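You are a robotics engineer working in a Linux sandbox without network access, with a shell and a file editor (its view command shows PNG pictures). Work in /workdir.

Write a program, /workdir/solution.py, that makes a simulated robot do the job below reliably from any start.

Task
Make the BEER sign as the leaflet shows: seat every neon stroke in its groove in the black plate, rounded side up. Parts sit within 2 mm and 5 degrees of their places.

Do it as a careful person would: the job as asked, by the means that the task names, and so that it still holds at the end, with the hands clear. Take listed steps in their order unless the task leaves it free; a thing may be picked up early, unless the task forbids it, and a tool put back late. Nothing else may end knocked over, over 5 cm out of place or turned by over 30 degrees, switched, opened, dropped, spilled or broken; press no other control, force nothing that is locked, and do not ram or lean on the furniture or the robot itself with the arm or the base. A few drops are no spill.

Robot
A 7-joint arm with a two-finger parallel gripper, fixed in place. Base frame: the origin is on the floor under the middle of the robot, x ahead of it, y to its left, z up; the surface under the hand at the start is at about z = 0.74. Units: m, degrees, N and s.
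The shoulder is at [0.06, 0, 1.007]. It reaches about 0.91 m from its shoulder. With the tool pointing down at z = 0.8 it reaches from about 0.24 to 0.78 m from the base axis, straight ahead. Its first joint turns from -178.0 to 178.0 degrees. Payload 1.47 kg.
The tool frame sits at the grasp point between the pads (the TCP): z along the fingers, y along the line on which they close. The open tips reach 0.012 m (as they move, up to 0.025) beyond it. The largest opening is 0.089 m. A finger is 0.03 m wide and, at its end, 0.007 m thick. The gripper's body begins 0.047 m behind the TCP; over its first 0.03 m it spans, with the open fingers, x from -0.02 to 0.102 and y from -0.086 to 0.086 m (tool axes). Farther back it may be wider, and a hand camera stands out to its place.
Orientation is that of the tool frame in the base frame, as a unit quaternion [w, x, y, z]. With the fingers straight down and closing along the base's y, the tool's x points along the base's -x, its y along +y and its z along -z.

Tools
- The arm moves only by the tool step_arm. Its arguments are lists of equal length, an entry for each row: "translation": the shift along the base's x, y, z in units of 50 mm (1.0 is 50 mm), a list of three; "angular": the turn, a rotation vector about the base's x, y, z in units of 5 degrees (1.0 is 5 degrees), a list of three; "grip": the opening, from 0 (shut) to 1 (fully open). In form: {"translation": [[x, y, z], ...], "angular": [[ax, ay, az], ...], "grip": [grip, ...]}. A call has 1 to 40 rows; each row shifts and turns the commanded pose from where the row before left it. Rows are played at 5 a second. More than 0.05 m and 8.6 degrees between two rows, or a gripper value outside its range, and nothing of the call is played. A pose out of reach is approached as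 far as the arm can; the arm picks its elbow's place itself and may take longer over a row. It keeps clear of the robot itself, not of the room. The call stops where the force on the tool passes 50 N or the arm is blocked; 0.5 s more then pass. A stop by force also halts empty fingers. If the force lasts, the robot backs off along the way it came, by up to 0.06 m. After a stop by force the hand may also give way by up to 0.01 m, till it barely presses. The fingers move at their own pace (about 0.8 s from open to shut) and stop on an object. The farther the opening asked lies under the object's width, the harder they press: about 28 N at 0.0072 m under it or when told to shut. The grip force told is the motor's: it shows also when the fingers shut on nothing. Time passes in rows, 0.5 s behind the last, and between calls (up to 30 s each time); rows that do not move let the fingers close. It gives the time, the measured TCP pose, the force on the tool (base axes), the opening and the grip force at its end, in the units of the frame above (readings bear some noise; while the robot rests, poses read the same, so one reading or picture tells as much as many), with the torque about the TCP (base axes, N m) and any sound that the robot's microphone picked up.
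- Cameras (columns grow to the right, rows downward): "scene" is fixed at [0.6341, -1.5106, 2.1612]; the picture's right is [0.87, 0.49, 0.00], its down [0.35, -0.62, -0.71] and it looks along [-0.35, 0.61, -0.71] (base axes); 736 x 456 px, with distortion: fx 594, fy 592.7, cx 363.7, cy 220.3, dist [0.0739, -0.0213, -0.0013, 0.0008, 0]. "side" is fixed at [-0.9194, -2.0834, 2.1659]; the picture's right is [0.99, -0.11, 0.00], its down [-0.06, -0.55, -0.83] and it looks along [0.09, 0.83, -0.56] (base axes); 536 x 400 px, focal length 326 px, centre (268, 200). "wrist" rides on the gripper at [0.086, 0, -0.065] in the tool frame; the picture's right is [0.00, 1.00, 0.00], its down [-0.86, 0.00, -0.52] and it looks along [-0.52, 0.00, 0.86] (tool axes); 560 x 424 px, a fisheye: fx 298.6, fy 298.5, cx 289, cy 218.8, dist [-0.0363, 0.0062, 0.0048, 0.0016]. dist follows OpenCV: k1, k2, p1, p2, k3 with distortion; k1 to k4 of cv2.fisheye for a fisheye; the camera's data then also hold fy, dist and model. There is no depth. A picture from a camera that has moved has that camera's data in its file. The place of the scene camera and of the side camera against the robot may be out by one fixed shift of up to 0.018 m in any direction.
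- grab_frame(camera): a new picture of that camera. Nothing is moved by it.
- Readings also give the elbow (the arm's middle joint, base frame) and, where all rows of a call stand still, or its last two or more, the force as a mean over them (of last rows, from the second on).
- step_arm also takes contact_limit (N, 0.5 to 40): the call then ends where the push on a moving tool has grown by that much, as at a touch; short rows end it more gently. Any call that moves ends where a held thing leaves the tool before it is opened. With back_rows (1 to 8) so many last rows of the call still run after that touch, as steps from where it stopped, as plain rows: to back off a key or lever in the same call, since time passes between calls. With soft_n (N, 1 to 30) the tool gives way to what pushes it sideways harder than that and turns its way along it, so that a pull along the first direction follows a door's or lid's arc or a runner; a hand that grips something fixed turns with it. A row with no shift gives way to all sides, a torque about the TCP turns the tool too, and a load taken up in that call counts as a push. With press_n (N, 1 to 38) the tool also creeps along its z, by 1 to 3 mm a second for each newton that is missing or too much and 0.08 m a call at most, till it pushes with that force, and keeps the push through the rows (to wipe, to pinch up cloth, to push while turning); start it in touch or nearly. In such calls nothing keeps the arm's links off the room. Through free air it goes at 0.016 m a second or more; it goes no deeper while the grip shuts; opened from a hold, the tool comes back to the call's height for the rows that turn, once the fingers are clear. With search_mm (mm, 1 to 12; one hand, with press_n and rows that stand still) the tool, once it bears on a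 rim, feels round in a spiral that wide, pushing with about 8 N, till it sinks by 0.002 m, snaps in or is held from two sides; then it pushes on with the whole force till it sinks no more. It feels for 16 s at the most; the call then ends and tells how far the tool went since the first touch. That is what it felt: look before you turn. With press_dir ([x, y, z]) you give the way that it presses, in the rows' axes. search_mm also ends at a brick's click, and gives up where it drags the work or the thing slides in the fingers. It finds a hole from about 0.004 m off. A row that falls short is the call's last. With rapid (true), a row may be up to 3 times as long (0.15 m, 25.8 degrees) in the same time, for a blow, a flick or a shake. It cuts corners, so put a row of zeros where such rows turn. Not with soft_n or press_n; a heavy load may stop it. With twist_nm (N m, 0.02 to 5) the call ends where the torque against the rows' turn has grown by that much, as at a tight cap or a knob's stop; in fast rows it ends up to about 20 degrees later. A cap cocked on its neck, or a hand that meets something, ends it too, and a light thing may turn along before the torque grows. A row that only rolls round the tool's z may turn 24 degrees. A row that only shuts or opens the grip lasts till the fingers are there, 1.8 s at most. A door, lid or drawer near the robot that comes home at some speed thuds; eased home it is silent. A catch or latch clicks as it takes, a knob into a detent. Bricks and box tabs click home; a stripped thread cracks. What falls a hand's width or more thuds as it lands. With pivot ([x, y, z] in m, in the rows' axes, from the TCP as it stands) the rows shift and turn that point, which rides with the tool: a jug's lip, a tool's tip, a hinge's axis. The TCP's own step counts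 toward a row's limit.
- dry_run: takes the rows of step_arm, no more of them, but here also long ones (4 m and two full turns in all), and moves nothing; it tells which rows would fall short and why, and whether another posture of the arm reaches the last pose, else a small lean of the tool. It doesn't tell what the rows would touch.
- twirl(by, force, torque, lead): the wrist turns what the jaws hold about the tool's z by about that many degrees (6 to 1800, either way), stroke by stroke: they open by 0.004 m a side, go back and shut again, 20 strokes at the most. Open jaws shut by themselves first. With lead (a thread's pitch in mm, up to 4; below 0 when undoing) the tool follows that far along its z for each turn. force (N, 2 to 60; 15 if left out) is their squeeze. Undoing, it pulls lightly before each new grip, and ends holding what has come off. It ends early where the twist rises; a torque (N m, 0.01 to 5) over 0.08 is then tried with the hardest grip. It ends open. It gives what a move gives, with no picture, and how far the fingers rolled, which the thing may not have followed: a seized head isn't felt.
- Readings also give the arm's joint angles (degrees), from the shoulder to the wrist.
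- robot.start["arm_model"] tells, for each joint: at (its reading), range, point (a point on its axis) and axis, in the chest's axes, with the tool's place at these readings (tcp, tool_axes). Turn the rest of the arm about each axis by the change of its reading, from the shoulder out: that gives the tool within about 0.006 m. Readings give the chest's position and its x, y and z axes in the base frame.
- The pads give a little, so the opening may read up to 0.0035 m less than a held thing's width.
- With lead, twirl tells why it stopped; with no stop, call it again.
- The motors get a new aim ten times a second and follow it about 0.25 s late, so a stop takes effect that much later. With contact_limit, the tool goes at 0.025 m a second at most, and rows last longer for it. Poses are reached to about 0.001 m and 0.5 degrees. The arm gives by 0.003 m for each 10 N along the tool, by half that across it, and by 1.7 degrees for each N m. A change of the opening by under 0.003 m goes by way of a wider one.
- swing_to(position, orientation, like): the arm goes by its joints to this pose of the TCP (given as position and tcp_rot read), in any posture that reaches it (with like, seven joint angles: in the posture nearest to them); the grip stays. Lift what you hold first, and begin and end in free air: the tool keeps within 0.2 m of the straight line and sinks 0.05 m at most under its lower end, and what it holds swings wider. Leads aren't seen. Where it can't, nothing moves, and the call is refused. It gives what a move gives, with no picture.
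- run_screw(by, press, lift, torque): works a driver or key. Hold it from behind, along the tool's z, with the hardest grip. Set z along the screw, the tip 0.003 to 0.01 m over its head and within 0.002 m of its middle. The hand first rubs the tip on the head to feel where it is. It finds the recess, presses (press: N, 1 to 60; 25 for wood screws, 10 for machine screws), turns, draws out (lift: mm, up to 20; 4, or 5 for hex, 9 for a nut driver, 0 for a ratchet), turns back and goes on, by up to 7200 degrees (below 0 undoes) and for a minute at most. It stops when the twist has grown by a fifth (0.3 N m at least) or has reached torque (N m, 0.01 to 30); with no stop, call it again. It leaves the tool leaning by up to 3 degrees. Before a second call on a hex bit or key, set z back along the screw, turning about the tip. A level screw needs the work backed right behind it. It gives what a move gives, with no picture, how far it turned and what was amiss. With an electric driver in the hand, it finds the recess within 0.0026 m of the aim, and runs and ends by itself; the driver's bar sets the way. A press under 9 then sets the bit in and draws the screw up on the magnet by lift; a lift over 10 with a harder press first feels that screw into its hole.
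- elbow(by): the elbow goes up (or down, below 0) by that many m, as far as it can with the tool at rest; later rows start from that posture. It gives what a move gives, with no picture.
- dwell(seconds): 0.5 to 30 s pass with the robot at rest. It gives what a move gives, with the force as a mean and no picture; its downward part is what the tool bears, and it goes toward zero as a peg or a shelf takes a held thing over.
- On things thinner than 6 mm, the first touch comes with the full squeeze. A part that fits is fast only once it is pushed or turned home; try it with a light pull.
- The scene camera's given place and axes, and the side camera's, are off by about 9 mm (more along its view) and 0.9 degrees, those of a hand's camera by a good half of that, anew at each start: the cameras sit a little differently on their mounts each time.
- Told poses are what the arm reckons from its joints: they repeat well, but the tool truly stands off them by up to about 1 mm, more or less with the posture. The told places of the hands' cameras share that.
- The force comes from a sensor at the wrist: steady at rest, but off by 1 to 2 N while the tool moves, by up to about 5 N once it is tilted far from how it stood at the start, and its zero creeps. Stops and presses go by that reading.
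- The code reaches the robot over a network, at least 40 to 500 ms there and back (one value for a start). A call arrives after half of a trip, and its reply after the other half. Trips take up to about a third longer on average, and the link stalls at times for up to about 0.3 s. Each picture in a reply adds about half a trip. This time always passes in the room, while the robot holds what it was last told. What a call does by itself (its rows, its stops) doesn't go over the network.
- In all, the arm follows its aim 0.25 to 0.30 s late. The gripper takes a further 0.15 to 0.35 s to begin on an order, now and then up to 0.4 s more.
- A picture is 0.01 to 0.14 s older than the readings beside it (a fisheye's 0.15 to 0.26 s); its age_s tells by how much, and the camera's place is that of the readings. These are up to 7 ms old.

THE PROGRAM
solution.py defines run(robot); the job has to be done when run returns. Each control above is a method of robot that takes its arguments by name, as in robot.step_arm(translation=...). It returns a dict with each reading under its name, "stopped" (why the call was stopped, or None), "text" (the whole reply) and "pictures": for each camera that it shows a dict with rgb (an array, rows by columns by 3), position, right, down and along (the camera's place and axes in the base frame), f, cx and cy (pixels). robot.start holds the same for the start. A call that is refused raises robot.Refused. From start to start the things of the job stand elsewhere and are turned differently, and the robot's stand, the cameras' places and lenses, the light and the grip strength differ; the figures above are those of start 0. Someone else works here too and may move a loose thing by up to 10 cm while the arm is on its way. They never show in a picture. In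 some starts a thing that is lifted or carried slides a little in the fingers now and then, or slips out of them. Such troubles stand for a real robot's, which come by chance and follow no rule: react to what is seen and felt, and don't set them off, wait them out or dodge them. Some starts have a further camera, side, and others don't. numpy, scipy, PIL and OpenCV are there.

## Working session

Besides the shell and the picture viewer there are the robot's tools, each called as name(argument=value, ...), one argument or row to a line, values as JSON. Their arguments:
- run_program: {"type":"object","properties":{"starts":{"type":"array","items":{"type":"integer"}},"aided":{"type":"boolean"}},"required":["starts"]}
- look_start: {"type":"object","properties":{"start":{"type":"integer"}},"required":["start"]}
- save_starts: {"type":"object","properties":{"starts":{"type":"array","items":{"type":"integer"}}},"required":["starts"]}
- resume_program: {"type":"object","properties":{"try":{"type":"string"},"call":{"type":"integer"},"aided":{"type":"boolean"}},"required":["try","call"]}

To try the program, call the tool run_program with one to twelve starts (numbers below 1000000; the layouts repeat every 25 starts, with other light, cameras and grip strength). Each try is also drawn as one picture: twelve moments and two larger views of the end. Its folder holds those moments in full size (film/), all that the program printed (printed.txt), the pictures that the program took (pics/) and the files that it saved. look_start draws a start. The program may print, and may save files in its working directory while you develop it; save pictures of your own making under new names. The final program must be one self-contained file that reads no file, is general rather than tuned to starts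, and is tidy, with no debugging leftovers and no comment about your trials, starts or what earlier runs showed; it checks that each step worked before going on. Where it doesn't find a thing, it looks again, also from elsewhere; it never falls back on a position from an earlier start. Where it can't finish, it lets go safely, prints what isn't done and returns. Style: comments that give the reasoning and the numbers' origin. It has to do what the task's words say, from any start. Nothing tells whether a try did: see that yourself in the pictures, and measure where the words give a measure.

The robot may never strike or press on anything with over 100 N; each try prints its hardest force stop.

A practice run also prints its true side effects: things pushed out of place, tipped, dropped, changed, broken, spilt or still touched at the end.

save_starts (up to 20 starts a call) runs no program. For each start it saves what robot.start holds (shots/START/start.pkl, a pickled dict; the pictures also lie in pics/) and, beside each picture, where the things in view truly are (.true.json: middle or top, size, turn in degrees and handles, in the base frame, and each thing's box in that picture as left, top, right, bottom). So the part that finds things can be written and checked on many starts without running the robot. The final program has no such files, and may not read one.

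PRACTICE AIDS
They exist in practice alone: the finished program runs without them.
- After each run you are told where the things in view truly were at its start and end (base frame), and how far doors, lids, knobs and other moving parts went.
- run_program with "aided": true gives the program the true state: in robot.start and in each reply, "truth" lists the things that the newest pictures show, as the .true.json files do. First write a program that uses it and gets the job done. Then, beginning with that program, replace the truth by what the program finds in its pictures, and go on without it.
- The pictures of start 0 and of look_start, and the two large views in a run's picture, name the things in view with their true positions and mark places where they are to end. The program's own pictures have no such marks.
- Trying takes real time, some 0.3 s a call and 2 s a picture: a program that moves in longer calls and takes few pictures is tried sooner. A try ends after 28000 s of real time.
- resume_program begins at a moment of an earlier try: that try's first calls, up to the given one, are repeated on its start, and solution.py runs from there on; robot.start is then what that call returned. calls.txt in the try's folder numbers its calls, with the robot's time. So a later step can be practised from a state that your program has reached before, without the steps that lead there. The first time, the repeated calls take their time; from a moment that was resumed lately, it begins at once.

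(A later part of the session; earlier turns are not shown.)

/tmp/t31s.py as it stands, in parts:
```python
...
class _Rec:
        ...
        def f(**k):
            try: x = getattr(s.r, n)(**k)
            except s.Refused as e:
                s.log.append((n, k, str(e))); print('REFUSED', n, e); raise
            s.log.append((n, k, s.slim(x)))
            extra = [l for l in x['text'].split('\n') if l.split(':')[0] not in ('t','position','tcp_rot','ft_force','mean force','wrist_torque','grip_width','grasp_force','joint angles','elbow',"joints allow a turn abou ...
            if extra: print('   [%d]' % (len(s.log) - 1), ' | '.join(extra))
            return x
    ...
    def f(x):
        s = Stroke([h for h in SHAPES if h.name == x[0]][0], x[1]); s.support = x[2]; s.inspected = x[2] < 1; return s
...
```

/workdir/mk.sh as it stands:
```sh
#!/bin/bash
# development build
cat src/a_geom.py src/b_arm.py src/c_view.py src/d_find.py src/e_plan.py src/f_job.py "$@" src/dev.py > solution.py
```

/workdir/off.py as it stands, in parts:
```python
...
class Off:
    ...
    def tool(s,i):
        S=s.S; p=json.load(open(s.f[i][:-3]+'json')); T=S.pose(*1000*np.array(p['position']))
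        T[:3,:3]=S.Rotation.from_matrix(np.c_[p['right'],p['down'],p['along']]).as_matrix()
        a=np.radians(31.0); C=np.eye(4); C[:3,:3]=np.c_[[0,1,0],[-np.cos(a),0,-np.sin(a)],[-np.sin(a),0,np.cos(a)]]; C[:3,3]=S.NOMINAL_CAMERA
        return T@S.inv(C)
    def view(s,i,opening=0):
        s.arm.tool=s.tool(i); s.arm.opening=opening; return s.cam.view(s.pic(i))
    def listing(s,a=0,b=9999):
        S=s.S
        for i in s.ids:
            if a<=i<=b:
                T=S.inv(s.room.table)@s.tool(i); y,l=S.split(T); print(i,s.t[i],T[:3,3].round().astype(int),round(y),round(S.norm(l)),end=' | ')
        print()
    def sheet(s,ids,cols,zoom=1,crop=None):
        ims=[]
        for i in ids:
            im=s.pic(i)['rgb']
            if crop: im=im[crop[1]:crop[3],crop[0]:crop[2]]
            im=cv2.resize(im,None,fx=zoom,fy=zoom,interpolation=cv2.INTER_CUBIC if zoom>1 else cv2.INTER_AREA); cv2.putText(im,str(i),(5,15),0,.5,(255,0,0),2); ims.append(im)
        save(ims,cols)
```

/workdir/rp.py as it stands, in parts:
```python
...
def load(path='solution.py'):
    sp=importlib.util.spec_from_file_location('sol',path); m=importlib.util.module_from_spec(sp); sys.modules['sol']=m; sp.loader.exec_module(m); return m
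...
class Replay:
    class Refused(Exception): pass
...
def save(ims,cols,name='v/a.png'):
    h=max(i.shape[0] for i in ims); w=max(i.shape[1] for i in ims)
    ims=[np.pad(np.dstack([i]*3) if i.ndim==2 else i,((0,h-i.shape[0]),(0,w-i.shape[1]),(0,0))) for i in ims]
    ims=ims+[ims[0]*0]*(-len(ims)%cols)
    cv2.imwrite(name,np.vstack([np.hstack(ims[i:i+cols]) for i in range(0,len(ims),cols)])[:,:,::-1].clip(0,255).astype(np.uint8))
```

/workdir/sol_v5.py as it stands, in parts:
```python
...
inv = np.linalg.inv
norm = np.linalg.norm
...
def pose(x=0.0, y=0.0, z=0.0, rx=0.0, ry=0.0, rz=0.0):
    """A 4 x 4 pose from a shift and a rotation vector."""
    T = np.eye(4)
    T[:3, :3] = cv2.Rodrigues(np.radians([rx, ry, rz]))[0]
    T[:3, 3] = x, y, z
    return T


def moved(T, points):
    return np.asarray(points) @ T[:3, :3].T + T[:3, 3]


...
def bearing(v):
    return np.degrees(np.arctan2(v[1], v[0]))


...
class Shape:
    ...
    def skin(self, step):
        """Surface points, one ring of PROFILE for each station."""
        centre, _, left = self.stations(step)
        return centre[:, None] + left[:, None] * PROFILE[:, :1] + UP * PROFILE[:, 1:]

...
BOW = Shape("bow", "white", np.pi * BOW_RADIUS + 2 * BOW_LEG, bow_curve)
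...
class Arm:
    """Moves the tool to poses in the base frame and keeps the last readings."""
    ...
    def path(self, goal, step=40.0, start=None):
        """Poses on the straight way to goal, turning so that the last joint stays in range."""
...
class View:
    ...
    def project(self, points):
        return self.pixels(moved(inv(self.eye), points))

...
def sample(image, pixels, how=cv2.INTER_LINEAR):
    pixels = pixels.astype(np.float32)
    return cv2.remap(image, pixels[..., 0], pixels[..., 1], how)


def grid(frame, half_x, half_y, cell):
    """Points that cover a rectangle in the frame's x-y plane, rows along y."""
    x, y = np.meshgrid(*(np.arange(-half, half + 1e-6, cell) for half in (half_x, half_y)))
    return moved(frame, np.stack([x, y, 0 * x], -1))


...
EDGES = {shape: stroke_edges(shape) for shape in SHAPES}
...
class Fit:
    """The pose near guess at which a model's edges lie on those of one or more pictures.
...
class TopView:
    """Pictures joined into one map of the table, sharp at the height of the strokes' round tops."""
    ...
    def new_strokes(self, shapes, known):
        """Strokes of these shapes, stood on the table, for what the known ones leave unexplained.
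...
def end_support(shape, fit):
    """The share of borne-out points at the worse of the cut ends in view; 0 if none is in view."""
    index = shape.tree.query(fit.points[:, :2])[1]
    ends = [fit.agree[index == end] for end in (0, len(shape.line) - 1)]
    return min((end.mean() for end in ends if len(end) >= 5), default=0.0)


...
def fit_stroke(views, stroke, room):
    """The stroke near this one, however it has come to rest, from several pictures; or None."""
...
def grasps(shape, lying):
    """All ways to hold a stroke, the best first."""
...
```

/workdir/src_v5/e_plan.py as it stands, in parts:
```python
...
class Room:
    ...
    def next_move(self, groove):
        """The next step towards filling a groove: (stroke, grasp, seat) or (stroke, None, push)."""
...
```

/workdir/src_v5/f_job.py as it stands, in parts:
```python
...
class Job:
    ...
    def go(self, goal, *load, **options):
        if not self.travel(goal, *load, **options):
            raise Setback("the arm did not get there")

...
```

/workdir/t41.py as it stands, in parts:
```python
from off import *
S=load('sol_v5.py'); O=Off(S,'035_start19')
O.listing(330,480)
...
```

View /workdir/v/a.png

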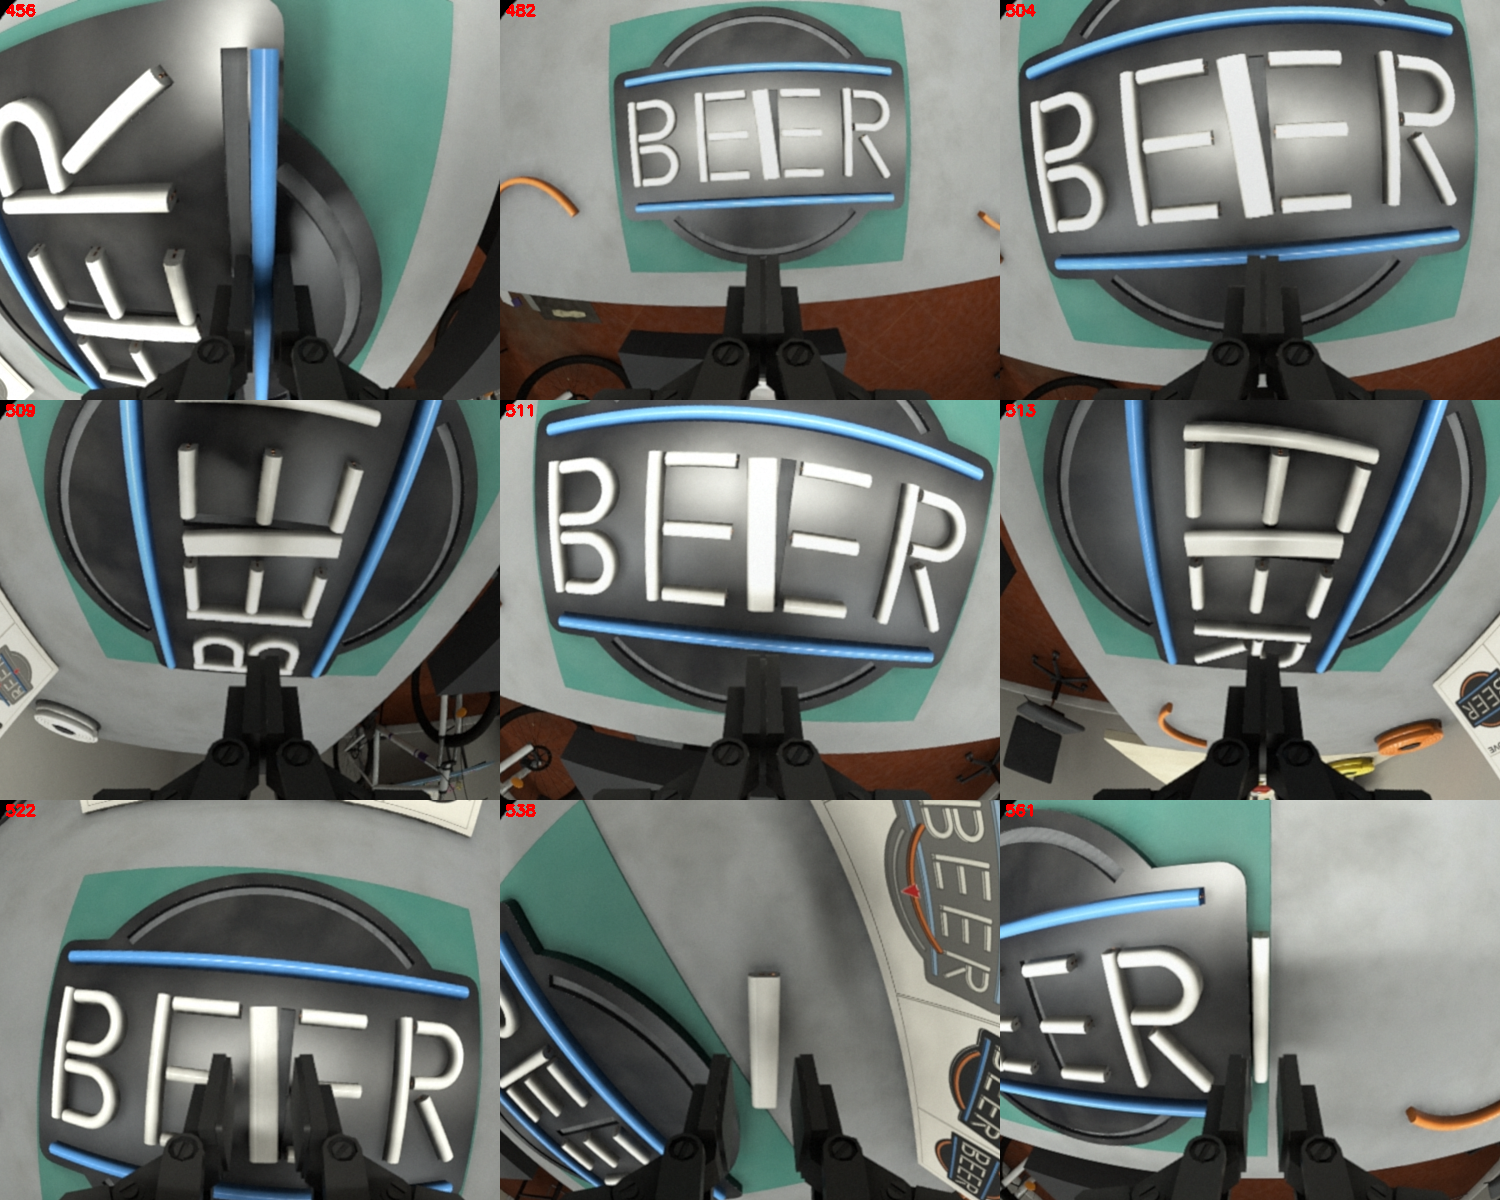

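```bash
cd /workdir && cat > t42.py <<'E'
from off import *
S=load('sol_v5.py'); O=Off(S,'035_start22')
O.listing(44,445)
ids=[i for i in O.ids if 90<i<450 and 55<(S.inv(O.room.table)@O.tool(i))[2,3]<70]
ims=[]
for i in ids:
    v=O.view(i); pts=S.grid(O.plate@S.pose(14,0,5),70,70,0.5)
    im=S.sample(v.rgb,v.project(pts))[::-1].copy(); cv2.putText(im,str(i),(5,15),0,.5,(255,0,0),2); ims.append(im)
save(ims,5)
E
python3 t42.py
```

```text
205 205
cal 0.8905503895451118 [461.22 -18.48 751.32]
leaflet 38.159866 [ -9.53 251.74   0.  ]
45 77.1 [213 139 236] 66 15 | 47 91.6 [-367   82   76] 163 0 | 53 102.7 [-133    0   62] 90 0 | 57 107.2 [-143    1   43] 90 0 | 73 130.1 [-275   93   77] 77 0 | 79 140.6 [-61  -1  64] 90 0 | 83 145.1 [-68   0  44] 90 1 | 98 169.1 [-265 -132   75] -177 0 | 104 180.3 [13  1 62] 90 0 | 108 184.8 [23  2 43] 90 1 | 124 211.6 [-512 -112   76] -126 0 | 130 225.9 [88  0 63] 90 0 | 134 230.6 [97  1 43] 90 0 | 151 256.9 [-423 -130   76] 171 0 | 157 268.6 [-113   25   62] 180 0 | 161 273.1 [-108   17   42] -180 1 | 176 298.5 [283 146  70] 27 1 | 186 320.9 [294 157  75] -155 22 | 192 335.9 [-120  -43   67] 0 22 | 196 340.5 [-115  -48   48] -1 21 | 211 367.6 [-415  146   74] 171 0 | 217 381.0 [109  23  61] 180 0 | 221 385.7 [115  30  42] 180 0 | 237 412.3 [362   8  76] 36 0 | 243 423.1 [120 -26  62] 124 0 | 247 428.0 [112 -31  45] 124 1 | 262 449.9 [ 224 -143   77] 40 1 | 268 462.2 [-30  41  62] 180 0 | 272 467.2 [-28  51  45] 180 1 | 285 489.1 [281 210  77] 44 1 | 291 503.0 [-31   1  62] 180 0 | 295 507.4 [-30  10  43] -180 0 | 312 532.3 [267  20  77] 96 0 | 318 543.6 [-30 -41  62] -180 0 | 322 548.2 [-30 -49  44] -180 0 | 335 571.2 [433 144  76] -12 1 | 341 584.7 [37 41 61] 0 1 | 345 589.4 [37 50 43] 0 1 | 358 608.3 [408  71  76] -20 1 | 364 619.9 [38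  1 62] 0 0 | 368 624.6 [38 -9 44] 0 1 | 380 642.6 [275 287  75] -44 11 | 391 676.4 [120 176  77] -2 1 | 397 686.7 [ 38 -41  60] 0 1 | 401 691.3 [ 38 -50  43] 0 1 | 418 716.6 [-197  111   77] 88 0 | 424 727.3 [50 69 68] 0 0 | 428 732.2 [50 78 44] 0 0 | 
```

View /workdir/v/a.png

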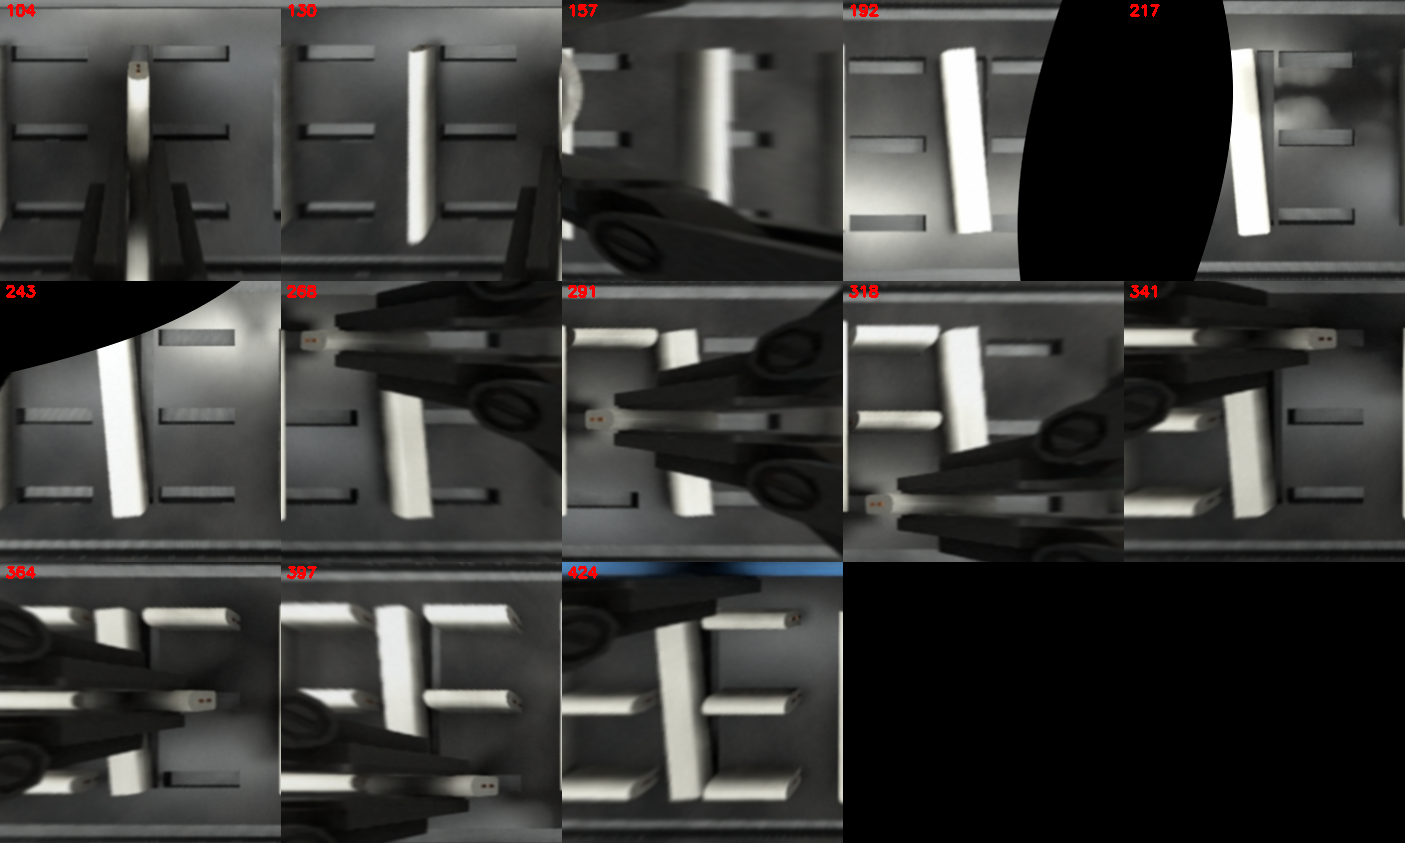

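```bash
cd /workdir && cat > t43.py <<'E'
from off import *
S=load('sol_v5.py'); O=Off(S,'035_start22')
a,b=O.tool(186),O.tool(192); a[2,3]=b[2,3]
g=[g for g in S.grasps(S.BOW,False) if g.seats and g.width<10]
for gr in g:
    held=S.inv(gr.tool); print(S.moved(S.inv(O.room.table)@b@held,[0,0,0]))
    for p in S.Arm.path(None,b,20,a)[::2]:
        c=S.moved(S.inv(O.room.table)@p@held,S.BOW.skin(4).reshape(-1,3)); print(c[c[:,2].argmin()].round(),end=' ')
    print()
O=Off(S,'035_start20'); O.listing(0,600)
O=Off(S,'035_start17'); O.listing(110,330)
E
python3 t43.py;  sed -n '1,50p' runs/035_start20/calls.txt | tr '\n' ';'
```

```text
205 205
cal 0.8905503895451118 [461.22 -18.48 751.32]
leaflet 38.159866 [ -9.53 251.74   0.  ]
[-106.72  -25.39   32.21]
[258. 140.  32.] [234. 131.  30.] [210. 121.  29.] [183. 110.  28.] [156.  99.  26.] [133.  92.  25.] [107.  82.  23.] [82. 74. 22.] [62. 67. 20.] [38. 59. 20.] [19. 51. 19.] [-3. 43. 20.] [-24.  35.  21.] [-40.  25.  22.] [-61.  16.  25.] [-77.   4.  28.] [-88. -17.  32.] 
[-106.78  -60.39   32.31]
[247. 173.  30.] [229. 165.  27.] [213. 156.  24.] [193. 143.  21.] [173. 129.  20.] [157. 117.  19.] [136. 102.  19.] [114.  86.  20.] [96. 72. 21.] [73. 57. 22.] [53. 42. 24.] [28. 27. 25.] [ 2. 12. 27.] [-20.  -3.  28.] [-47. -16.  30.] [-70. -30.  31.] [-88. -52.  32.] 
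78 78
cal 0.8679678530424799 [409.11 312.1  751.87]
leaflet 32.51312 [ 28.1  197.24   0.  ]
3 6.4 [ -2 -53 217] 86 25 | 5 9.0 [ -6 -61  87] 87 0 | 7 13.4 [-54  -2 137] -3 25 | 9 15.7 [-45  14  77] -23 0 | 11 23.5 [ 48  -7 138] 177 25 | 13 25.9 [41  9 78] -163 0 | 15 29.1 [-11   2 162] 147 16 | 23 43.4 [ -4 -67 228] 86 15 | 25 45.8 [ -3 103 235] 87 15 | 27 48.9 [-220  135  234] 107 15 | 29 51.5 [-433  144  235] 124 15 | 31 54.2 [-420 -124  234] 139 15 | 35 61.5 [-208 -139  236] 118 15 | 37 64.1 [  -6 -177  235] 85 15 | 39 66.7 [ 202 -134  235] 55 15 | 41 69.2 [ 418 -121  235] 38 15 | 43 71.8 [406 115 220] 53 25 | 45 74.2 [215 138 235] 68 15 | 47 88.2 [-384   -5   75] 113 0 | 53 98.5 [-133    0   61] 90 0 | 57 103.0 [-143    1   42] 90 0 | 76 129.7 [-276  -33   76] 150 1 | 82 140.2 [-60  -1  62] 91 0 | 86 144.8 [-69  -1  43] 90 0 | 102 168.6 [-361  106   76] 154 0 | 108 180.6 [15  0 62] 90 0 | 112 184.9 [ 5  0 42] 90 0 | 128 208.2 [-276   55   76] 67 0 | 134 219.7 [88  0 63] 90 0 | 138 223.9 [79  0 43] 90 0 | 153 245.8 [252 107  76] 94 22 | 159 257.8 [-122   40   66] 0 22 | 163 262.4 [-117   49   46] 0 22 | 178 287.0 [-268  259   71] 78 24 | 188 311.9 [-284   94   75] -12 22 | 194 321.7 [-122  -41   66] 0 22 | 198 326.3 [-116  -48   46] -1 22 | 214 350.2 [-395  187   74] 55 11 | 224 370.8 [-256   78   75] -169 0 | 230 382.5 [108  24  61] -180 0 | 234 386.8 [114  17  42] 180 1 | 254 417.6 [325 186  74] 100 16 | 264 442.6 [273 153  77] -78 1 | 270 457.1 [120 -26  62] 124 0 | 274 461.6 [112 -31  43] 124 0 | 287 480.4 [ 251 -118   76] 64 0 | 293 491.6 [-30  40  61] 180 0 | 297 495.9 [-30  50  43] -180 0 | 309 516.0 [ 303 -133   76] 28 0 | 315 528.4 [-30   0  61] 180 0 | 319 532.7 [-31   9  43] -180 0 | 333 554.2 [360 -83  75] 76 0 | 339 565.8 [-30 -40  61] 180 0 | 343 570.2 [-29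 -50  44] -180 1 | 357 590.9 [324  70  76] 92 0 | 363 601.5 [39 41 61] 0 0 | 367 606.0 [38 50 44] 0 0 | 381 628.4 [ 110 -184   76] 136 0 | 387 640.2 [38 -1 61] 0 0 | 391 644.5 [38  9 42] 0 0 | 407 666.2 [ 258 -180   76] -44 0 | 413 676.5 [ 37 -41  61] 0 0 | 417 681.2 [ 35 -50  45] 0 1 | 431 702.4 [-207  110   76] 91 0 | 437 713.2 [50 69 68] 0 0 | 441 717.7 [49 78 43] 0 1 | 457 744.5 [219  49  75] 89 0 | 463 755.1 [ 51 -69  66] 0 0 | 467 759.8 [ 50 -77  43] 0 0 | 487 791.5 [-526  -28   75] 117 0 | 493 804.7 [  8 127  65] -3 0 | 497 809.3 [  7 137  43] -3 0 | 512 837.5 [474  58  73] 50 8 | 522 865.0 [208  39  77] 88 0 | 528 875.8 [  -7 -127   66] 177 0 | 532 880.6 [  -8 -136   44] 177 0 | 550 909.3 [-72 -67 247] 96 15 | 552 911.5 [ 65 -65 247] 77 15 | 
139 139
cal 0.922862571247625 [459.67  81.32 751.9 ]
leaflet 38.17944 [-11.   240.69   0.  ]
112 185.8 [  5 -27  44] 90 0 | 131 214.9 [-513   79   74] -120 14 | 135 223.3 [ 14 -67 229] 101 15 | 137 226.0 [ 10 104 236] 98 15 | 139 228.9 [-167  139  236] 115 15 | 141 231.4 [-382  149  235] 130 15 | 143 234.2 [-368 -116  235] 148 15 | 145 236.7 [-151 -130  235] 130 15 | 147 239.2 [  48 -135  243] 97 5 | 149 242.0 [ 249 -136  236] 58 15 | 151 244.5 [ 461 -120  235] 36 15 | 153 247.2 [476 146 235] 54 15 | 155 249.8 [263 137 236] 71 15 | 157 258.5 [-517   99  120] 0 25 | 159 262.7 [-547    8   70] 75 35 | 161 266.6 [-473   69  103] 150 10 | 163 281.1 [-281  129  146] -1 20 | 165 285.5 [-298   85  140] 89 5 | 167 289.6 [-288  130  148] 179 10 | 169 297.8 [-510   86   76] 61 16 | 173 304.8 [ 13 -65 228] 101 15 | 175 307.6 [  9 105 235] 98 15 | 177 310.8 [-251  142  235] 121 15 | 179 313.2 [-440  125  220] 135 25 | 181 315.7 [-456 -112  235] 152 15 | 183 318.2 [-235 -124  235] 139 15 | 185 320.7 [ -19 -172  235] 114 15 | 187 323.5 [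 173 -142  236] 70 15 | 189 326.0 [ 376 -126  236] 43 15 | 191 328.7 [391 142 236] 60 15 | 193 331.3 [182 135 236] 79 15 | 195 338.7 [-516   99  120] 1 25 | 197 342.8 [-547   10   70] 75 35 | 199 346.7 [-471   71  104] 150 10 | 201 352.4 [-514   81   74] 62 14 | 205 359.5 [ 13 -66 227] 101 15 | 207 362.2 [  9 104 236] 98 15 | 209 365.3 [-209  140  235] 118 15 | 211 367.8 [-425  151  235] 132 15 | 213 370.5 [-413 -114  236] 150 15 | 215 373.1 [-193 -128  235] 135 15 | 217 375.6 [   7 -135  243] 105 5 | 219 378.3 [ 210 -140  236] 63 15 | 221 380.9 [ 419 -122  236] 39 15 | 223 383.6 [433 145 235] 57 14 | 225 386.1 [223 136 236] 75 15 | 227 394.2 [-516   97  120] 0 25 | 229 398.3 [-547    8   70] 75 35 | 231 402.2 [-473   69  103] 150 10 | 233 408.3 [-511   86   75] -119 16 | 237 416.8 [ 13 -66 227] 101 14 | 239 419.6 [  9 103 235] 98 15 | 241 422.5 [-168  139  236] 115 15 | 243 425.0 [-383  149  236] 130 15 | 245 427.7 [-368 -116  236] 147 15 | 247 430.3 [-151 -130  235] 131 15 | 249 432.8 [  48 -135  244] 97 5 | 251 435.5 [ 249 -137  235] 57 15 | 253 438.1 [ 462 -119  236] 36 15 | 255 440.8 [475 146 235] 54 15 | 257 443.3 [263 137 235] 71 15 | 259 451.7 [-517   97  119] 0 25 | 261 455.9 [-548    7   70] 75 35 | 263 459.8 [-472   69  104] 150 10 | 265 471.1 [-504   98   76] 61 16 | 282 504.0 [-198   32   76] 91 0 | 288 514.5 [87 -1 63] 90 0 | 292 518.8 [78  0 43] 90 0 | 309 543.2 [-156  180   76] 172 0 | 315 552.8 [-113   24   62] 180 0 | 319 557.3 [-108   16   42] 180 0 | 
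1 3.5 s swing_to;2 6.2 s step_arm;3 6.4 s grab_frame;4 8.8 s step_arm;5 9.0 s grab_frame;6 13.2 s step_arm;7 13.4 s grab_frame;8 15.6 s step_arm;9 15.7 s grab_frame;10 23.4 s step_arm;11 23.5 s grab_frame;12 25.7 s step_arm;13 25.9 s grab_frame;14 28.9 s step_arm;15 29.1 s grab_frame;16 31.6 s step_arm;17 33.5 s step_arm;18 34.6 s step_arm;19 36.5 s step_arm;20 38.2 s step_arm;21 39.1 s step_arm;22 43.2 s step_arm;23 43.4 s grab_frame;24 45.6 s step_arm;25 45.8 s grab_frame;26 48.7 s step_arm;27 48.9 s grab_frame;28 51.3 s step_arm;29 51.5 s grab_frame;30 54.1 s step_arm;31 54.2 s grab_frame;32 57.4 s step_arm;33 58.9 s swing_to;34 61.3 s step_arm;35 61.5 s grab_frame;36 63.9 s step_arm;37 64.1 s grab_frame;38 66.5 s step_arm;39 66.7 s grab_frame;40 69.1 s step_arm;41 69.2 s grab_frame;42 71.7 s step_arm;43 71.8 s grab_frame;44 74.0 s step_arm;45 74.2 s grab_frame;46 88.0 s step_arm;47 88.2 s grab_frame;48 89.2 s step_arm;49 91.7 s step_arm;50 93.0 s step_arm;
```

```bash
cd /workdir && cat > t44.py <<'E'
from off import *
S=load('sol_v5.py'); O=Off(S,'035_start20')
import os
for a,b in zip(O.ids,O.ids[1:]):
    if a>=45: print(a,int(os.path.basename(O.f[b])[:-10])-int(os.path.basename(O.f[a])[:-10]),' '.join('%.1f%s'%(O.t[i]-O.t[i-1],'s' if O.L[i-1][3]=='swing_to' else '') for i in range(a+1,b)))
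O=Off(S,'035_start17'); O.sheet([131,169,201,233,265,163],3,1,(30,0,530,400))
E
python3 t44.py; ls runs/035_start20/film
```

```text
78 78
cal 0.8679678530424799 [409.11 312.1  751.87]
leaflet 32.51312 [ 28.1  197.24   0.  ]
45 3 13.8
47 7 1.0 2.5 1.3 1.6 3.7
53 5 1.1 1.9 1.3
57 23 1.0 1.8 1.1 1.1 1.1 1.1 1.3 1.3 1.3 1.1 1.3 1.5 2.3 1.0 1.7 2.5 0.9 3.2
76 7 1.1 2.9 1.3 1.5 3.5
82 5 1.1 1.9 1.3
86 19 1.1 1.7 1.1 1.3 1.3 1.3 1.3 1.3 1.6 2.4 1.0 1.7 2.5 0.9 3.1
102 7 1.1 2.5 1.6 1.5 5.1
108 4 1.1 1.9 1.1
112 18 1.1 1.7 1.1 1.3 1.3 1.4 1.3 1.2 1.6 2.5 0.9 1.7 2.3 0.9 2.8
128 7 1.0 2.6 1.3 1.5 4.9
134 5 1.1 1.9 1.1
138 16 1.1 1.8 1.3 1.3 1.4 1.3 1.3 1.6 2.4 1.0 1.7 2.3 1.1 2.1
153 7 1.2 2.5 1.5 1.5 5.2
159 4 1.2 1.9 1.3
163 17 1.1 1.5 1.3 1.3 1.3 1.4 1.3 2.1 2.0 0.9 1.5 2.5 0.9 5.4
178 11 1.0 2.8 1.3 1.6 4.2 4.2 1.3 1.4 6.9
188 7 1.2 2.5 1.3 1.5 3.2
194 4 1.2 1.9 1.3
198 17 1.1 1.8 1.2 1.3 1.3 1.3 1.3 1.3 2.1 2.3 0.9 1.6 2.4 0.9 3.0
214 12 1.1 2.5 1.6 1.6 5.3 4.2 1.3 1.3 1.5
224 6 1.0 2.6 1.5 1.5 4.9
230 4 1.1 1.9 1.1
234 22 1.1 1.5 1.1 1.1 1.2 1.1 1.1 1.3 1.3 1.3 1.7 1.3 2.0 2.3 0.9 1.5 2.4 0.9 5.5
254 11 1.7 3.3 1.4 1.6 2.7 4.4 1.3 1.3 7.2
264 7 1.4 2.5 1.3 1.6 7.5
270 4 1.1 1.9 1.3
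274 13 1.1 1.7 1.1 1.3 1.3 1.3 1.4 1.3 1.5 2.5 0.9 3.2
287 7 1.0 2.5 1.5 1.3 4.7
293 4 1.1 1.9 1.1
297 13 1.0 1.5 1.4 1.3 1.3 1.3 1.3 1.5 2.4 1.0 5.9
309 6 1.0 2.5 1.3 1.5 6.0
315 4 1.1 1.9 1.1
319 15 1.3 1.5 1.1 1.1 1.3 1.3 1.3 1.7 1.3 1.5 2.5 0.9 4.5
333 7 1.2 2.5 1.3 1.3 5.1
339 4 1.1 1.9 1.3
343 14 1.1 1.7 1.1 1.2 1.3 1.3 1.3 1.7 1.3 1.5 2.2 0.9 4.0
357 7 1.2 2.5 1.3 1.3 4.1
363 4 1.1 1.9 1.3
367 15 1.1 1.7 1.2 1.2 1.4 1.3 1.3 1.3 1.3 1.5 2.6 0.9 5.4
381 6 1.2 2.5 1.5 1.3 5.1
387 4 1.1 1.9 1.1
391 17 1.1 1.7 1.1 1.1 1.1 1.1 1.3 1.4 1.3 1.3 1.3 1.5 2.6 0.9 2.7
407 6 1.1 2.5 1.3 1.5 3.7
413 4 1.2 1.9 1.5
417 15 1.1 1.7 1.3 1.1 1.3 1.4 1.3 1.3 1.3 1.6 2.5 0.9 4.2
431 6 1.2 2.5 1.3 1.5 4.1
437 4 1.1 2.1 1.1
441 17 1.0 1.7 1.1 1.3 1.3 1.4 1.7 1.3 2.3 2.4 0.9 2.7 2.7 0.9 3.9
457 6 1.2 2.5 1.3 1.5 4.0
463 4 1.1 2.1 1.3
467 21 1.1 1.5 1.1 1.1 1.1 1.1 1.1 1.3 1.4 1.3 1.8 1.3 2.3 2.2 1.0 2.7 2.4 1.0 4.7
487 6 1.0 2.5 1.3 1.6 6.7
493 4 1.2 2.1 1.1
497 16 1.2 1.8 1.3 1.3 1.3 1.6 1.3 3.0 2.5 0.9 4.1 2.7 0.9 4.1
512 11 1.7 3.4 1.3 1.5 5.4 4.7 1.4 1.5 6.5
522 6 1.2 2.5 1.5 1.6 3.9
528 4 1.2 2.1 1.3
532 18 1.2 1.7 1.1 1.1 1.1 1.3 1.3 1.3 1.1 1.4 2.9 2.2 0.9 4.2 2.3 0.9 2.5
550 3 2.0
139 139
cal 0.922862571247625 [459.67  81.32 751.9 ]
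leaflet 38.17944 [-11.   240.69   0.  ]
00_0s.png
01_43s.png
02_88s.png
03_112s.png
04_159s.png
05_224s.png
06_316s.png
07_434s.png
08_596s.png
09_698s.png
10_819s.png
11_912s.png
```

View /workdir/v/a.png

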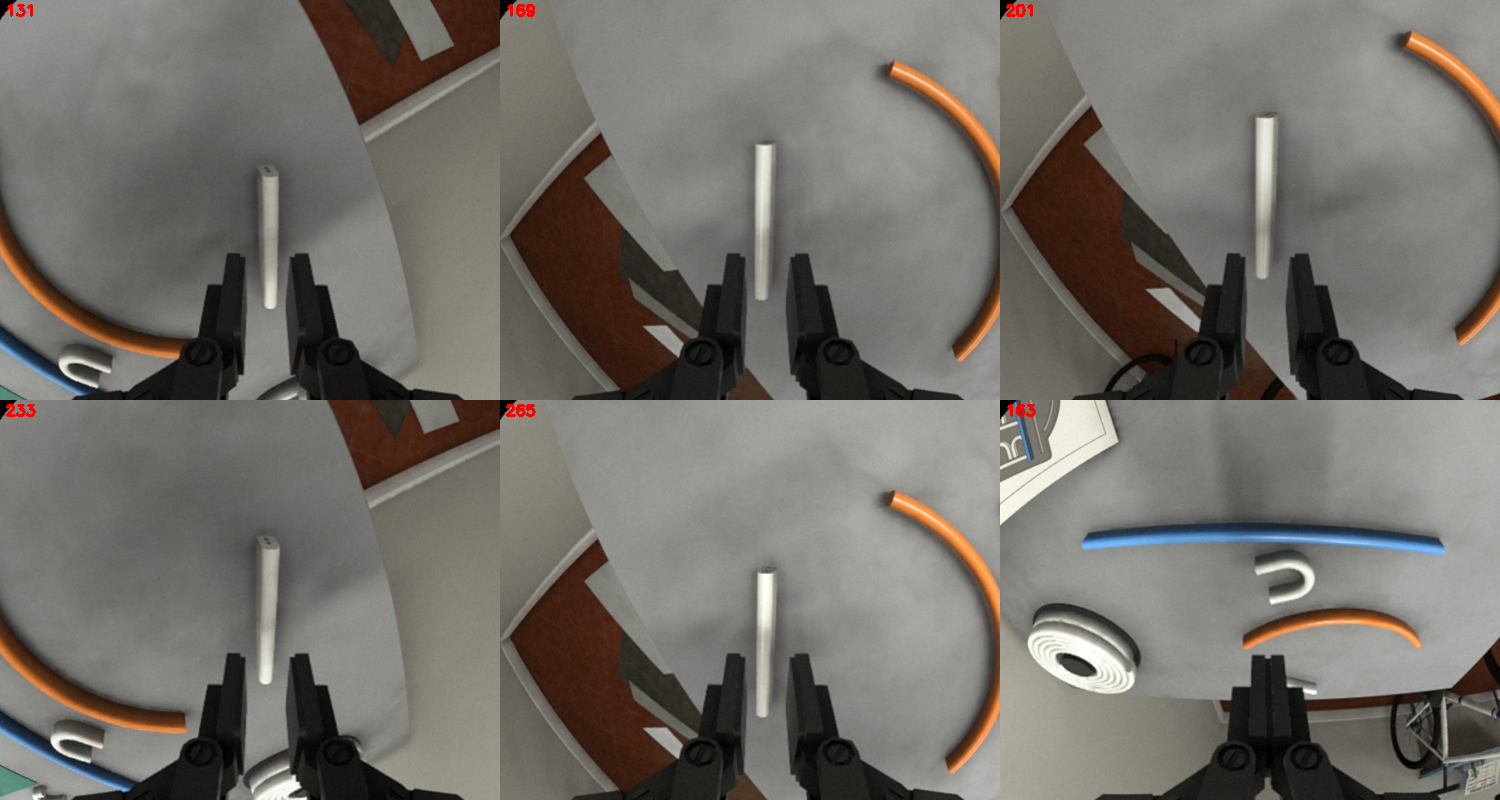

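```bash
cd /workdir && cat > t45.py <<'E'
from off import *
S=load('sol_v5.py'); O=Off(S,'035_start17')
ids=[i for i in O.ids if 22<i<48][:11]
top=S.TopView([O.view(i) for i in ids],O.room)
st=min([s for m,s in top.new_strokes([S.UPRIGHT,S.BOW,S.BAR,S.LEG],[])],key=lambda s:S.norm(s.middle-[445,622,748])); print(st.middle,S.bearing(st.pose[:3,0]))
ims=[]
for i in [131,169,201,233,265]:
    v=O.view(i,17); shape=st.shape
    fit=S.Fit([v],[v.clear],st.pose,S.EDGES[shape],shape.colour,(4,4,.05,.05,.05,6),(8,5,3,2),2.0,S.inv(st.posture))
    print(i,fit.support,S.end_support(shape,fit),len(fit.points),(S.inv(st.pose)@fit.pose)[:3,3])
    z=4; im=cv2.resize(v.picture['rgb'],None,fx=z,fy=z,interpolation=cv2.INTER_CUBIC)
    for (a,b),g in zip(((v.project(S.moved(fit.pose,fit.points))+.5)*z-.5).round().astype(int),fit.agree): cv2.circle(im,(a,b),1,(0,255,0) if g else (255,0,0),-1)
    ims.append(im[100*z:320*z,265*z:330*z])
save(ims,5)
for g in ([157,159,161],[195,197,199]):
    s=S.fit_stroke([O.view(i) for i in g],st,O.room); print(s.middle,s.lying,s.support)
E
python3 t45.py
```

```text
139 139
cal 0.922862571247625 [459.67  81.32 751.9 ]
leaflet 38.17944 [-11.   240.69   0.  ]
[445.38 623.31 747.9 ] 20.03130322772708
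131 0.011904761904761904 0.0 84 [0.   0.19 0.  ]
169 0.0 0.0 35 [-0.  0.  0.]
201 0.0 0.0 31 [-0.  0.  0.]
233 0.020833333333333332 0.0 48 [-0.02  2.28  0.  ]
265 0.0 0.0 35 [-0.  0.  0.]Traceback (most recent call last):
  File "/workdir/t45.py", line 16, in <module>
    s=S.fit_stroke([O.view(i) for i in g],st,O.room); print(s.middle,s.lying,s.support)
                                                            ^^^^^^^^
AttributeError: 'NoneType' object has no attribute 'middle'
```

View /workdir/v/a.png

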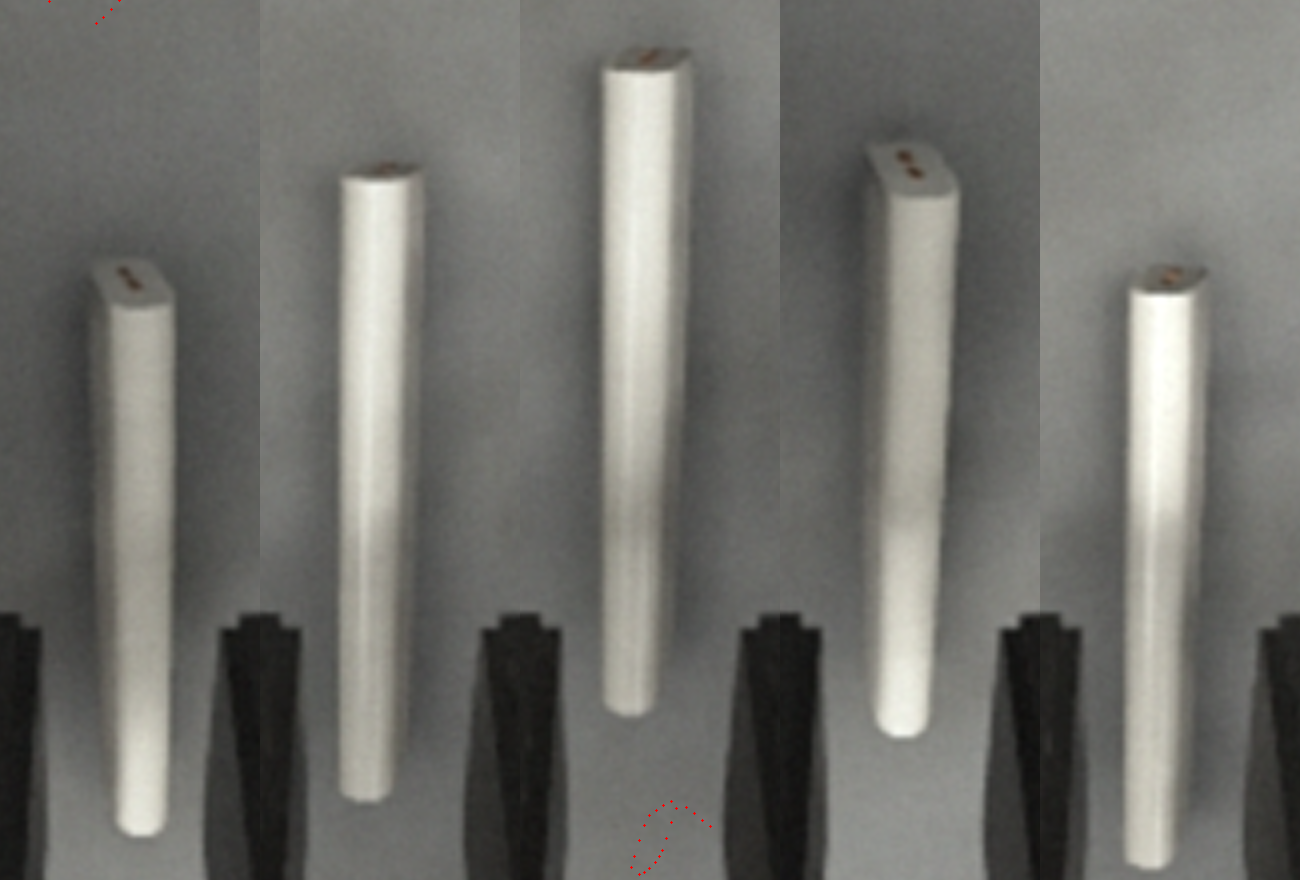

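```bash
cd /workdir && sed -i 's/445,622,748/560,602,748/' t45.py && python3 t45.py
```

```text
139 139
cal 0.922862571247625 [459.67  81.32 751.9 ]
leaflet 38.17944 [-11.   240.69   0.  ]
[558.39 604.37 747.9 ] -29.968696772272928
131 0.16521739130434782 0.6923076923076923 115 [ 2.17  0.45 -0.  ]
169 0.2777777777777778 0.25 108 [ 2.92  0.59 -0.  ]
201 0.1111111111111111 0.5 108 [2.04 0.1  0.  ]
233 0.20175438596491227 0.6923076923076923 114 [ 1.85  0.48 -0.  ]
265 0.5963302752293578 0.25 109 [ 2.72  0.87 -0.  ]
[559.88 603.3  747.9 ] False 0.7523510971786834
[559.91 603.25 747.9 ] False 0.8087774294670846
```

View /workdir/v/a.png

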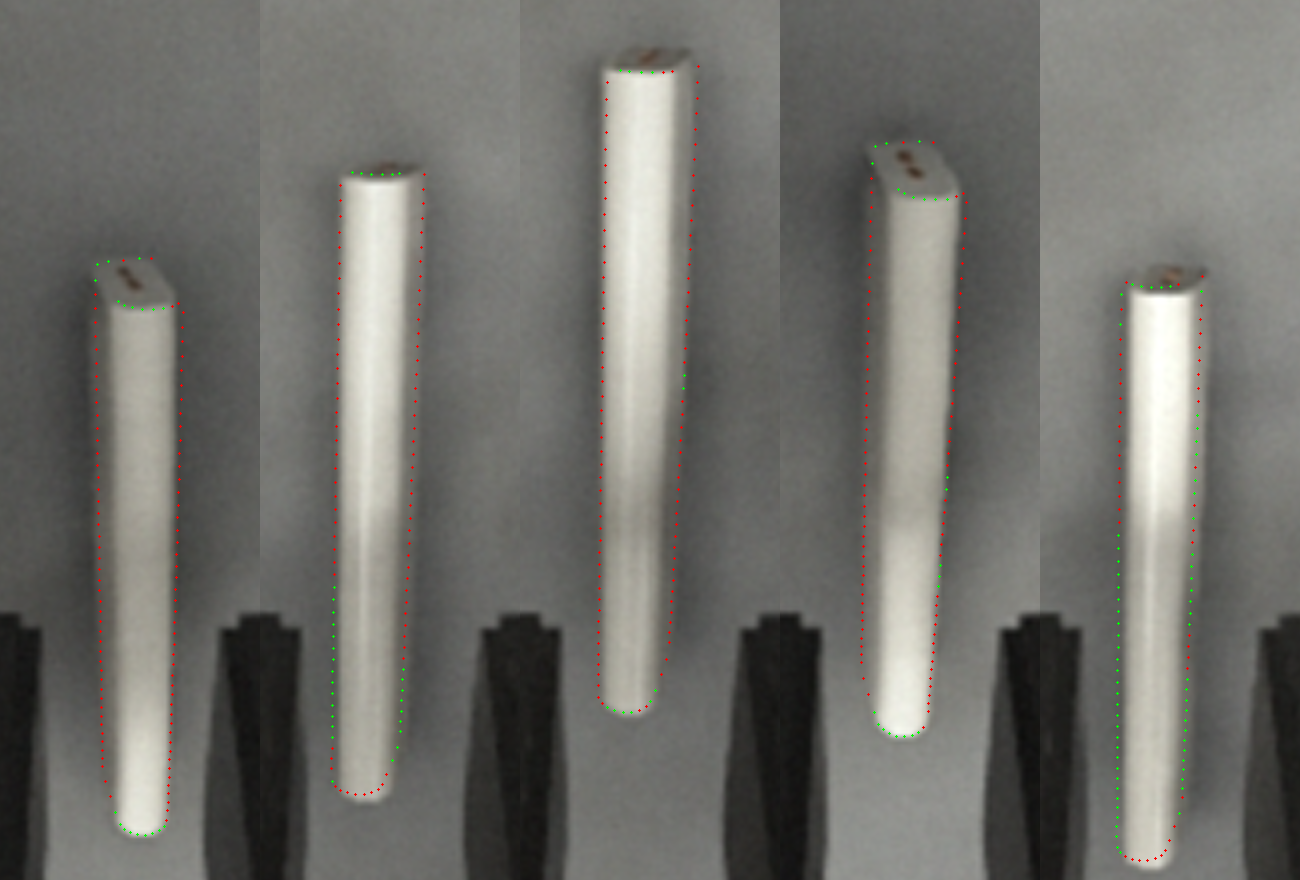

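```bash
cd /workdir && cat > solution.py <<'E'
def run(robot):
    print(robot.start["text"][:900])
E
```

```text
(no output)
```

resume_program(
  try="035_start20",
  call=213,
)

```text
start 20: the program ran to its end; ended at 350 s after 0 calls; force stops 1, the hardest at 50 N; side effects: none; picture: runs/036_start20/film.png
truly, at the start (base frame, m): white neon upright middle [0.253, 0.545, 0.748], turned 24.0 degrees; white neon upright middle [0.191, 0.483, 0.748], turned -74.0 degrees; white neon upright middle [0.133, 0.578, 0.748], turned 67.0 degrees; white neon upright middle [0.229, 0.643, 0.748], turned -71.0 degrees; white neon bow middle [0.413, 0.692, 0.748], turned -147.0 degrees; white neon bow middle [0.252, 0.747, 0.748], turned -169.0 degrees; white neon bow middle [0.699, 0.223, 0.748], turned 47.0 degrees; short white neon bar middle [0.466, 0.001, 0.748], turned 84.0 degrees; short white neon bar middle [0.509, 0.052, 0.748], turned -160.0 degrees; short white neon bar middle [0.533, 0.003, 0.748], turned -16.0 degrees; short white neon bar middle [0.358, 0.105, 0.748], turned -96.0 degrees; short white neon bar middle [0.692, 0.136, 0.748], turned -134.0 degrees; short white neon bar middle [0.609, 0.001, 0.748], turned 31.0 degrees; white neon leg middle [0.781, 0.225, 0.748], turned -123.0 degrees; long blue neon line middle [0.307, 0.5, 0.748], turned 47.0 degrees; long blue neon line middle [0.564, 0.156, 0.748], turned 44.0 degrees
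truly, at the end (base frame, m): white neon upright middle [0.472, 0.249, 0.755], turned 45.0 degrees; white neon upright middle [0.368, 0.354, 0.755], turned -135.0 degrees; white neon upright middle [0.316, 0.406, 0.755], turned 45.0 degrees; white neon upright middle [0.421, 0.301, 0.755], turned -135.0 degrees; white neon bow middle [0.318, 0.369, 0.755], turned -45.0 degrees; white neon bow middle [0.252, 0.747, 0.748], turned -169.0 degrees; white neon bow middle [0.352, 0.403, 0.755], turned -45.0 degrees; short white neon bar middle [0.466, 0.001, 0.748], turned 84.0 degrees; short white neon bar middle [0.509, 0.052, 0.748], turned -160.0 degrees; short white neon bar middle [0.533, 0.003, 0.748], turned -16.0 degrees; short white neon bar middle [0.692, 0.136, 0.748], turned -134.0 degrees; short white neon bar middle [0.609, 0.001, 0.748], turned 31.0 degrees; white neon leg middle [0.781, 0.225, 0.748], turned -123.0 degrees; long blue neon line middle [0.307, 0.5, 0.748], turned 47.0 degrees; long blue neon line middle [0.564, 0.156, 0.748], turned 44.0 degrees; orange neon arc middle [0.037, 0.65, 0.748], turned 76.0 degrees
t: 350.1
position: [0.2612, 0.7223, 0.8143]
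tcp_rot: [-0.066, 0.992, 0.09, 0.066]
ft_force: [0.5, 0.6, 0.1]
mean force: [0.46, 0.64, 0.41]
wrist_torque: [-0.11, 0.07, 0.0]
grip_width: 0.0166
grasp_force: 0.1
joint angles: [75.4, 63.3, 0.7, 47.3, -5.9, 59.9, 67.8]
elbow: [0.1307, 0.2762, 1.0919]
joints allow a turn about the tool's z of: [120.0, -250.0]
chest position: [-0.0001, 0.0001, 1.007]
chest axes: [[1.0, 0.0, 0.0], [0.0, 1.0, 0.0], [0.0, 0.0, 1.0]]
stops so far: 1, the hardest at 50 N
```

```bash
cd /workdir; ls runs | tail -2
```

```text
035_start24
036_start20
```

```bash
cd /workdir && cat > x_cap.py <<'E'

_fill = Job.fill
def _capped(self, groove):
    if len(self.room.seated) >= 6:
        s, g, _ = self.room.next_move(groove)
        self.go(s.pose @ g.tool @ pose(z=-45), grip=g.opening)
        raise self.robot.Refused('cap')
    _fill(self, groove)
Job.fill = _capped
E
./mk.sh x_cap.py
```

```text
(no output)
```

resume_program(
  try="035_start20",
  call=0,
)

```text
refused: call: 1 to 552 in that try
```

resume_program(
  try="035_start20",
  call=3,
)

```text
start 20: the program ran to its end; ended at 492 s after 294 calls; force stops 0; side effects: none; picture: runs/037_start20/film.png
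truly, at the start (base frame, m): white neon upright middle [0.253, 0.545, 0.748], turned 24.0 degrees; white neon upright middle [0.191, 0.483, 0.748], turned -74.0 degrees; white neon upright middle [0.133, 0.578, 0.748], turned 67.0 degrees; white neon upright middle [0.229, 0.643, 0.748], turned -71.0 degrees; white neon bow middle [0.413, 0.692, 0.748], turned -147.0 degrees; white neon bow middle [0.252, 0.747, 0.748], turned -169.0 degrees; white neon bow middle [0.699, 0.223, 0.748], turned 47.0 degrees; short white neon bar middle [0.466, 0.001, 0.748], turned 84.0 degrees; short white neon bar middle [0.509, 0.052, 0.748], turned -160.0 degrees; short white neon bar middle [0.533, 0.003, 0.748], turned -16.0 degrees; short white neon bar middle [0.358, 0.105, 0.748], turned -96.0 degrees; short white neon bar middle [0.692, 0.136, 0.748], turned -134.0 degrees; short white neon bar middle [0.609, 0.001, 0.748], turned 31.0 degrees; white neon leg middle [0.781, 0.225, 0.748], turned -123.0 degrees; long blue neon line middle [0.307, 0.5, 0.748], turned 47.0 degrees; long blue neon line middle [0.564, 0.156, 0.748], turned 44.0 degrees
truly, at the end (base frame, m): white neon upright middle [0.473, 0.249, 0.755], turned 45.0 degrees; white neon upright middle [0.368, 0.354, 0.755], turned -135.0 degrees; white neon upright middle [0.316, 0.406, 0.755], turned 45.0 degrees; white neon upright middle [0.421, 0.302, 0.755], turned -135.0 degrees; white neon bow middle [0.413, 0.692, 0.748], turned -147.0 degrees; white neon bow middle [0.319, 0.37, 0.755], turned -45.0 degrees; white neon bow middle [0.352, 0.403, 0.755], turned -45.0 degrees; short white neon bar middle [0.466, 0.001, 0.748], turned 84.0 degrees; short white neon bar middle [0.509, 0.052,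 0.748], turned -160.0 degrees; short white neon bar middle [0.533, 0.003, 0.748], turned -16.0 degrees; short white neon bar middle [0.358, 0.105, 0.748], turned -96.0 degrees; short white neon bar middle [0.692, 0.136, 0.748], turned -134.0 degrees; short white neon bar middle [0.609, 0.001, 0.748], turned 31.0 degrees; white neon leg middle [0.781, 0.225, 0.748], turned -123.0 degrees; long blue neon line middle [0.307, 0.5, 0.748], turned 47.0 degrees; long blue neon line middle [0.564, 0.156, 0.748], turned 44.0 degrees
```

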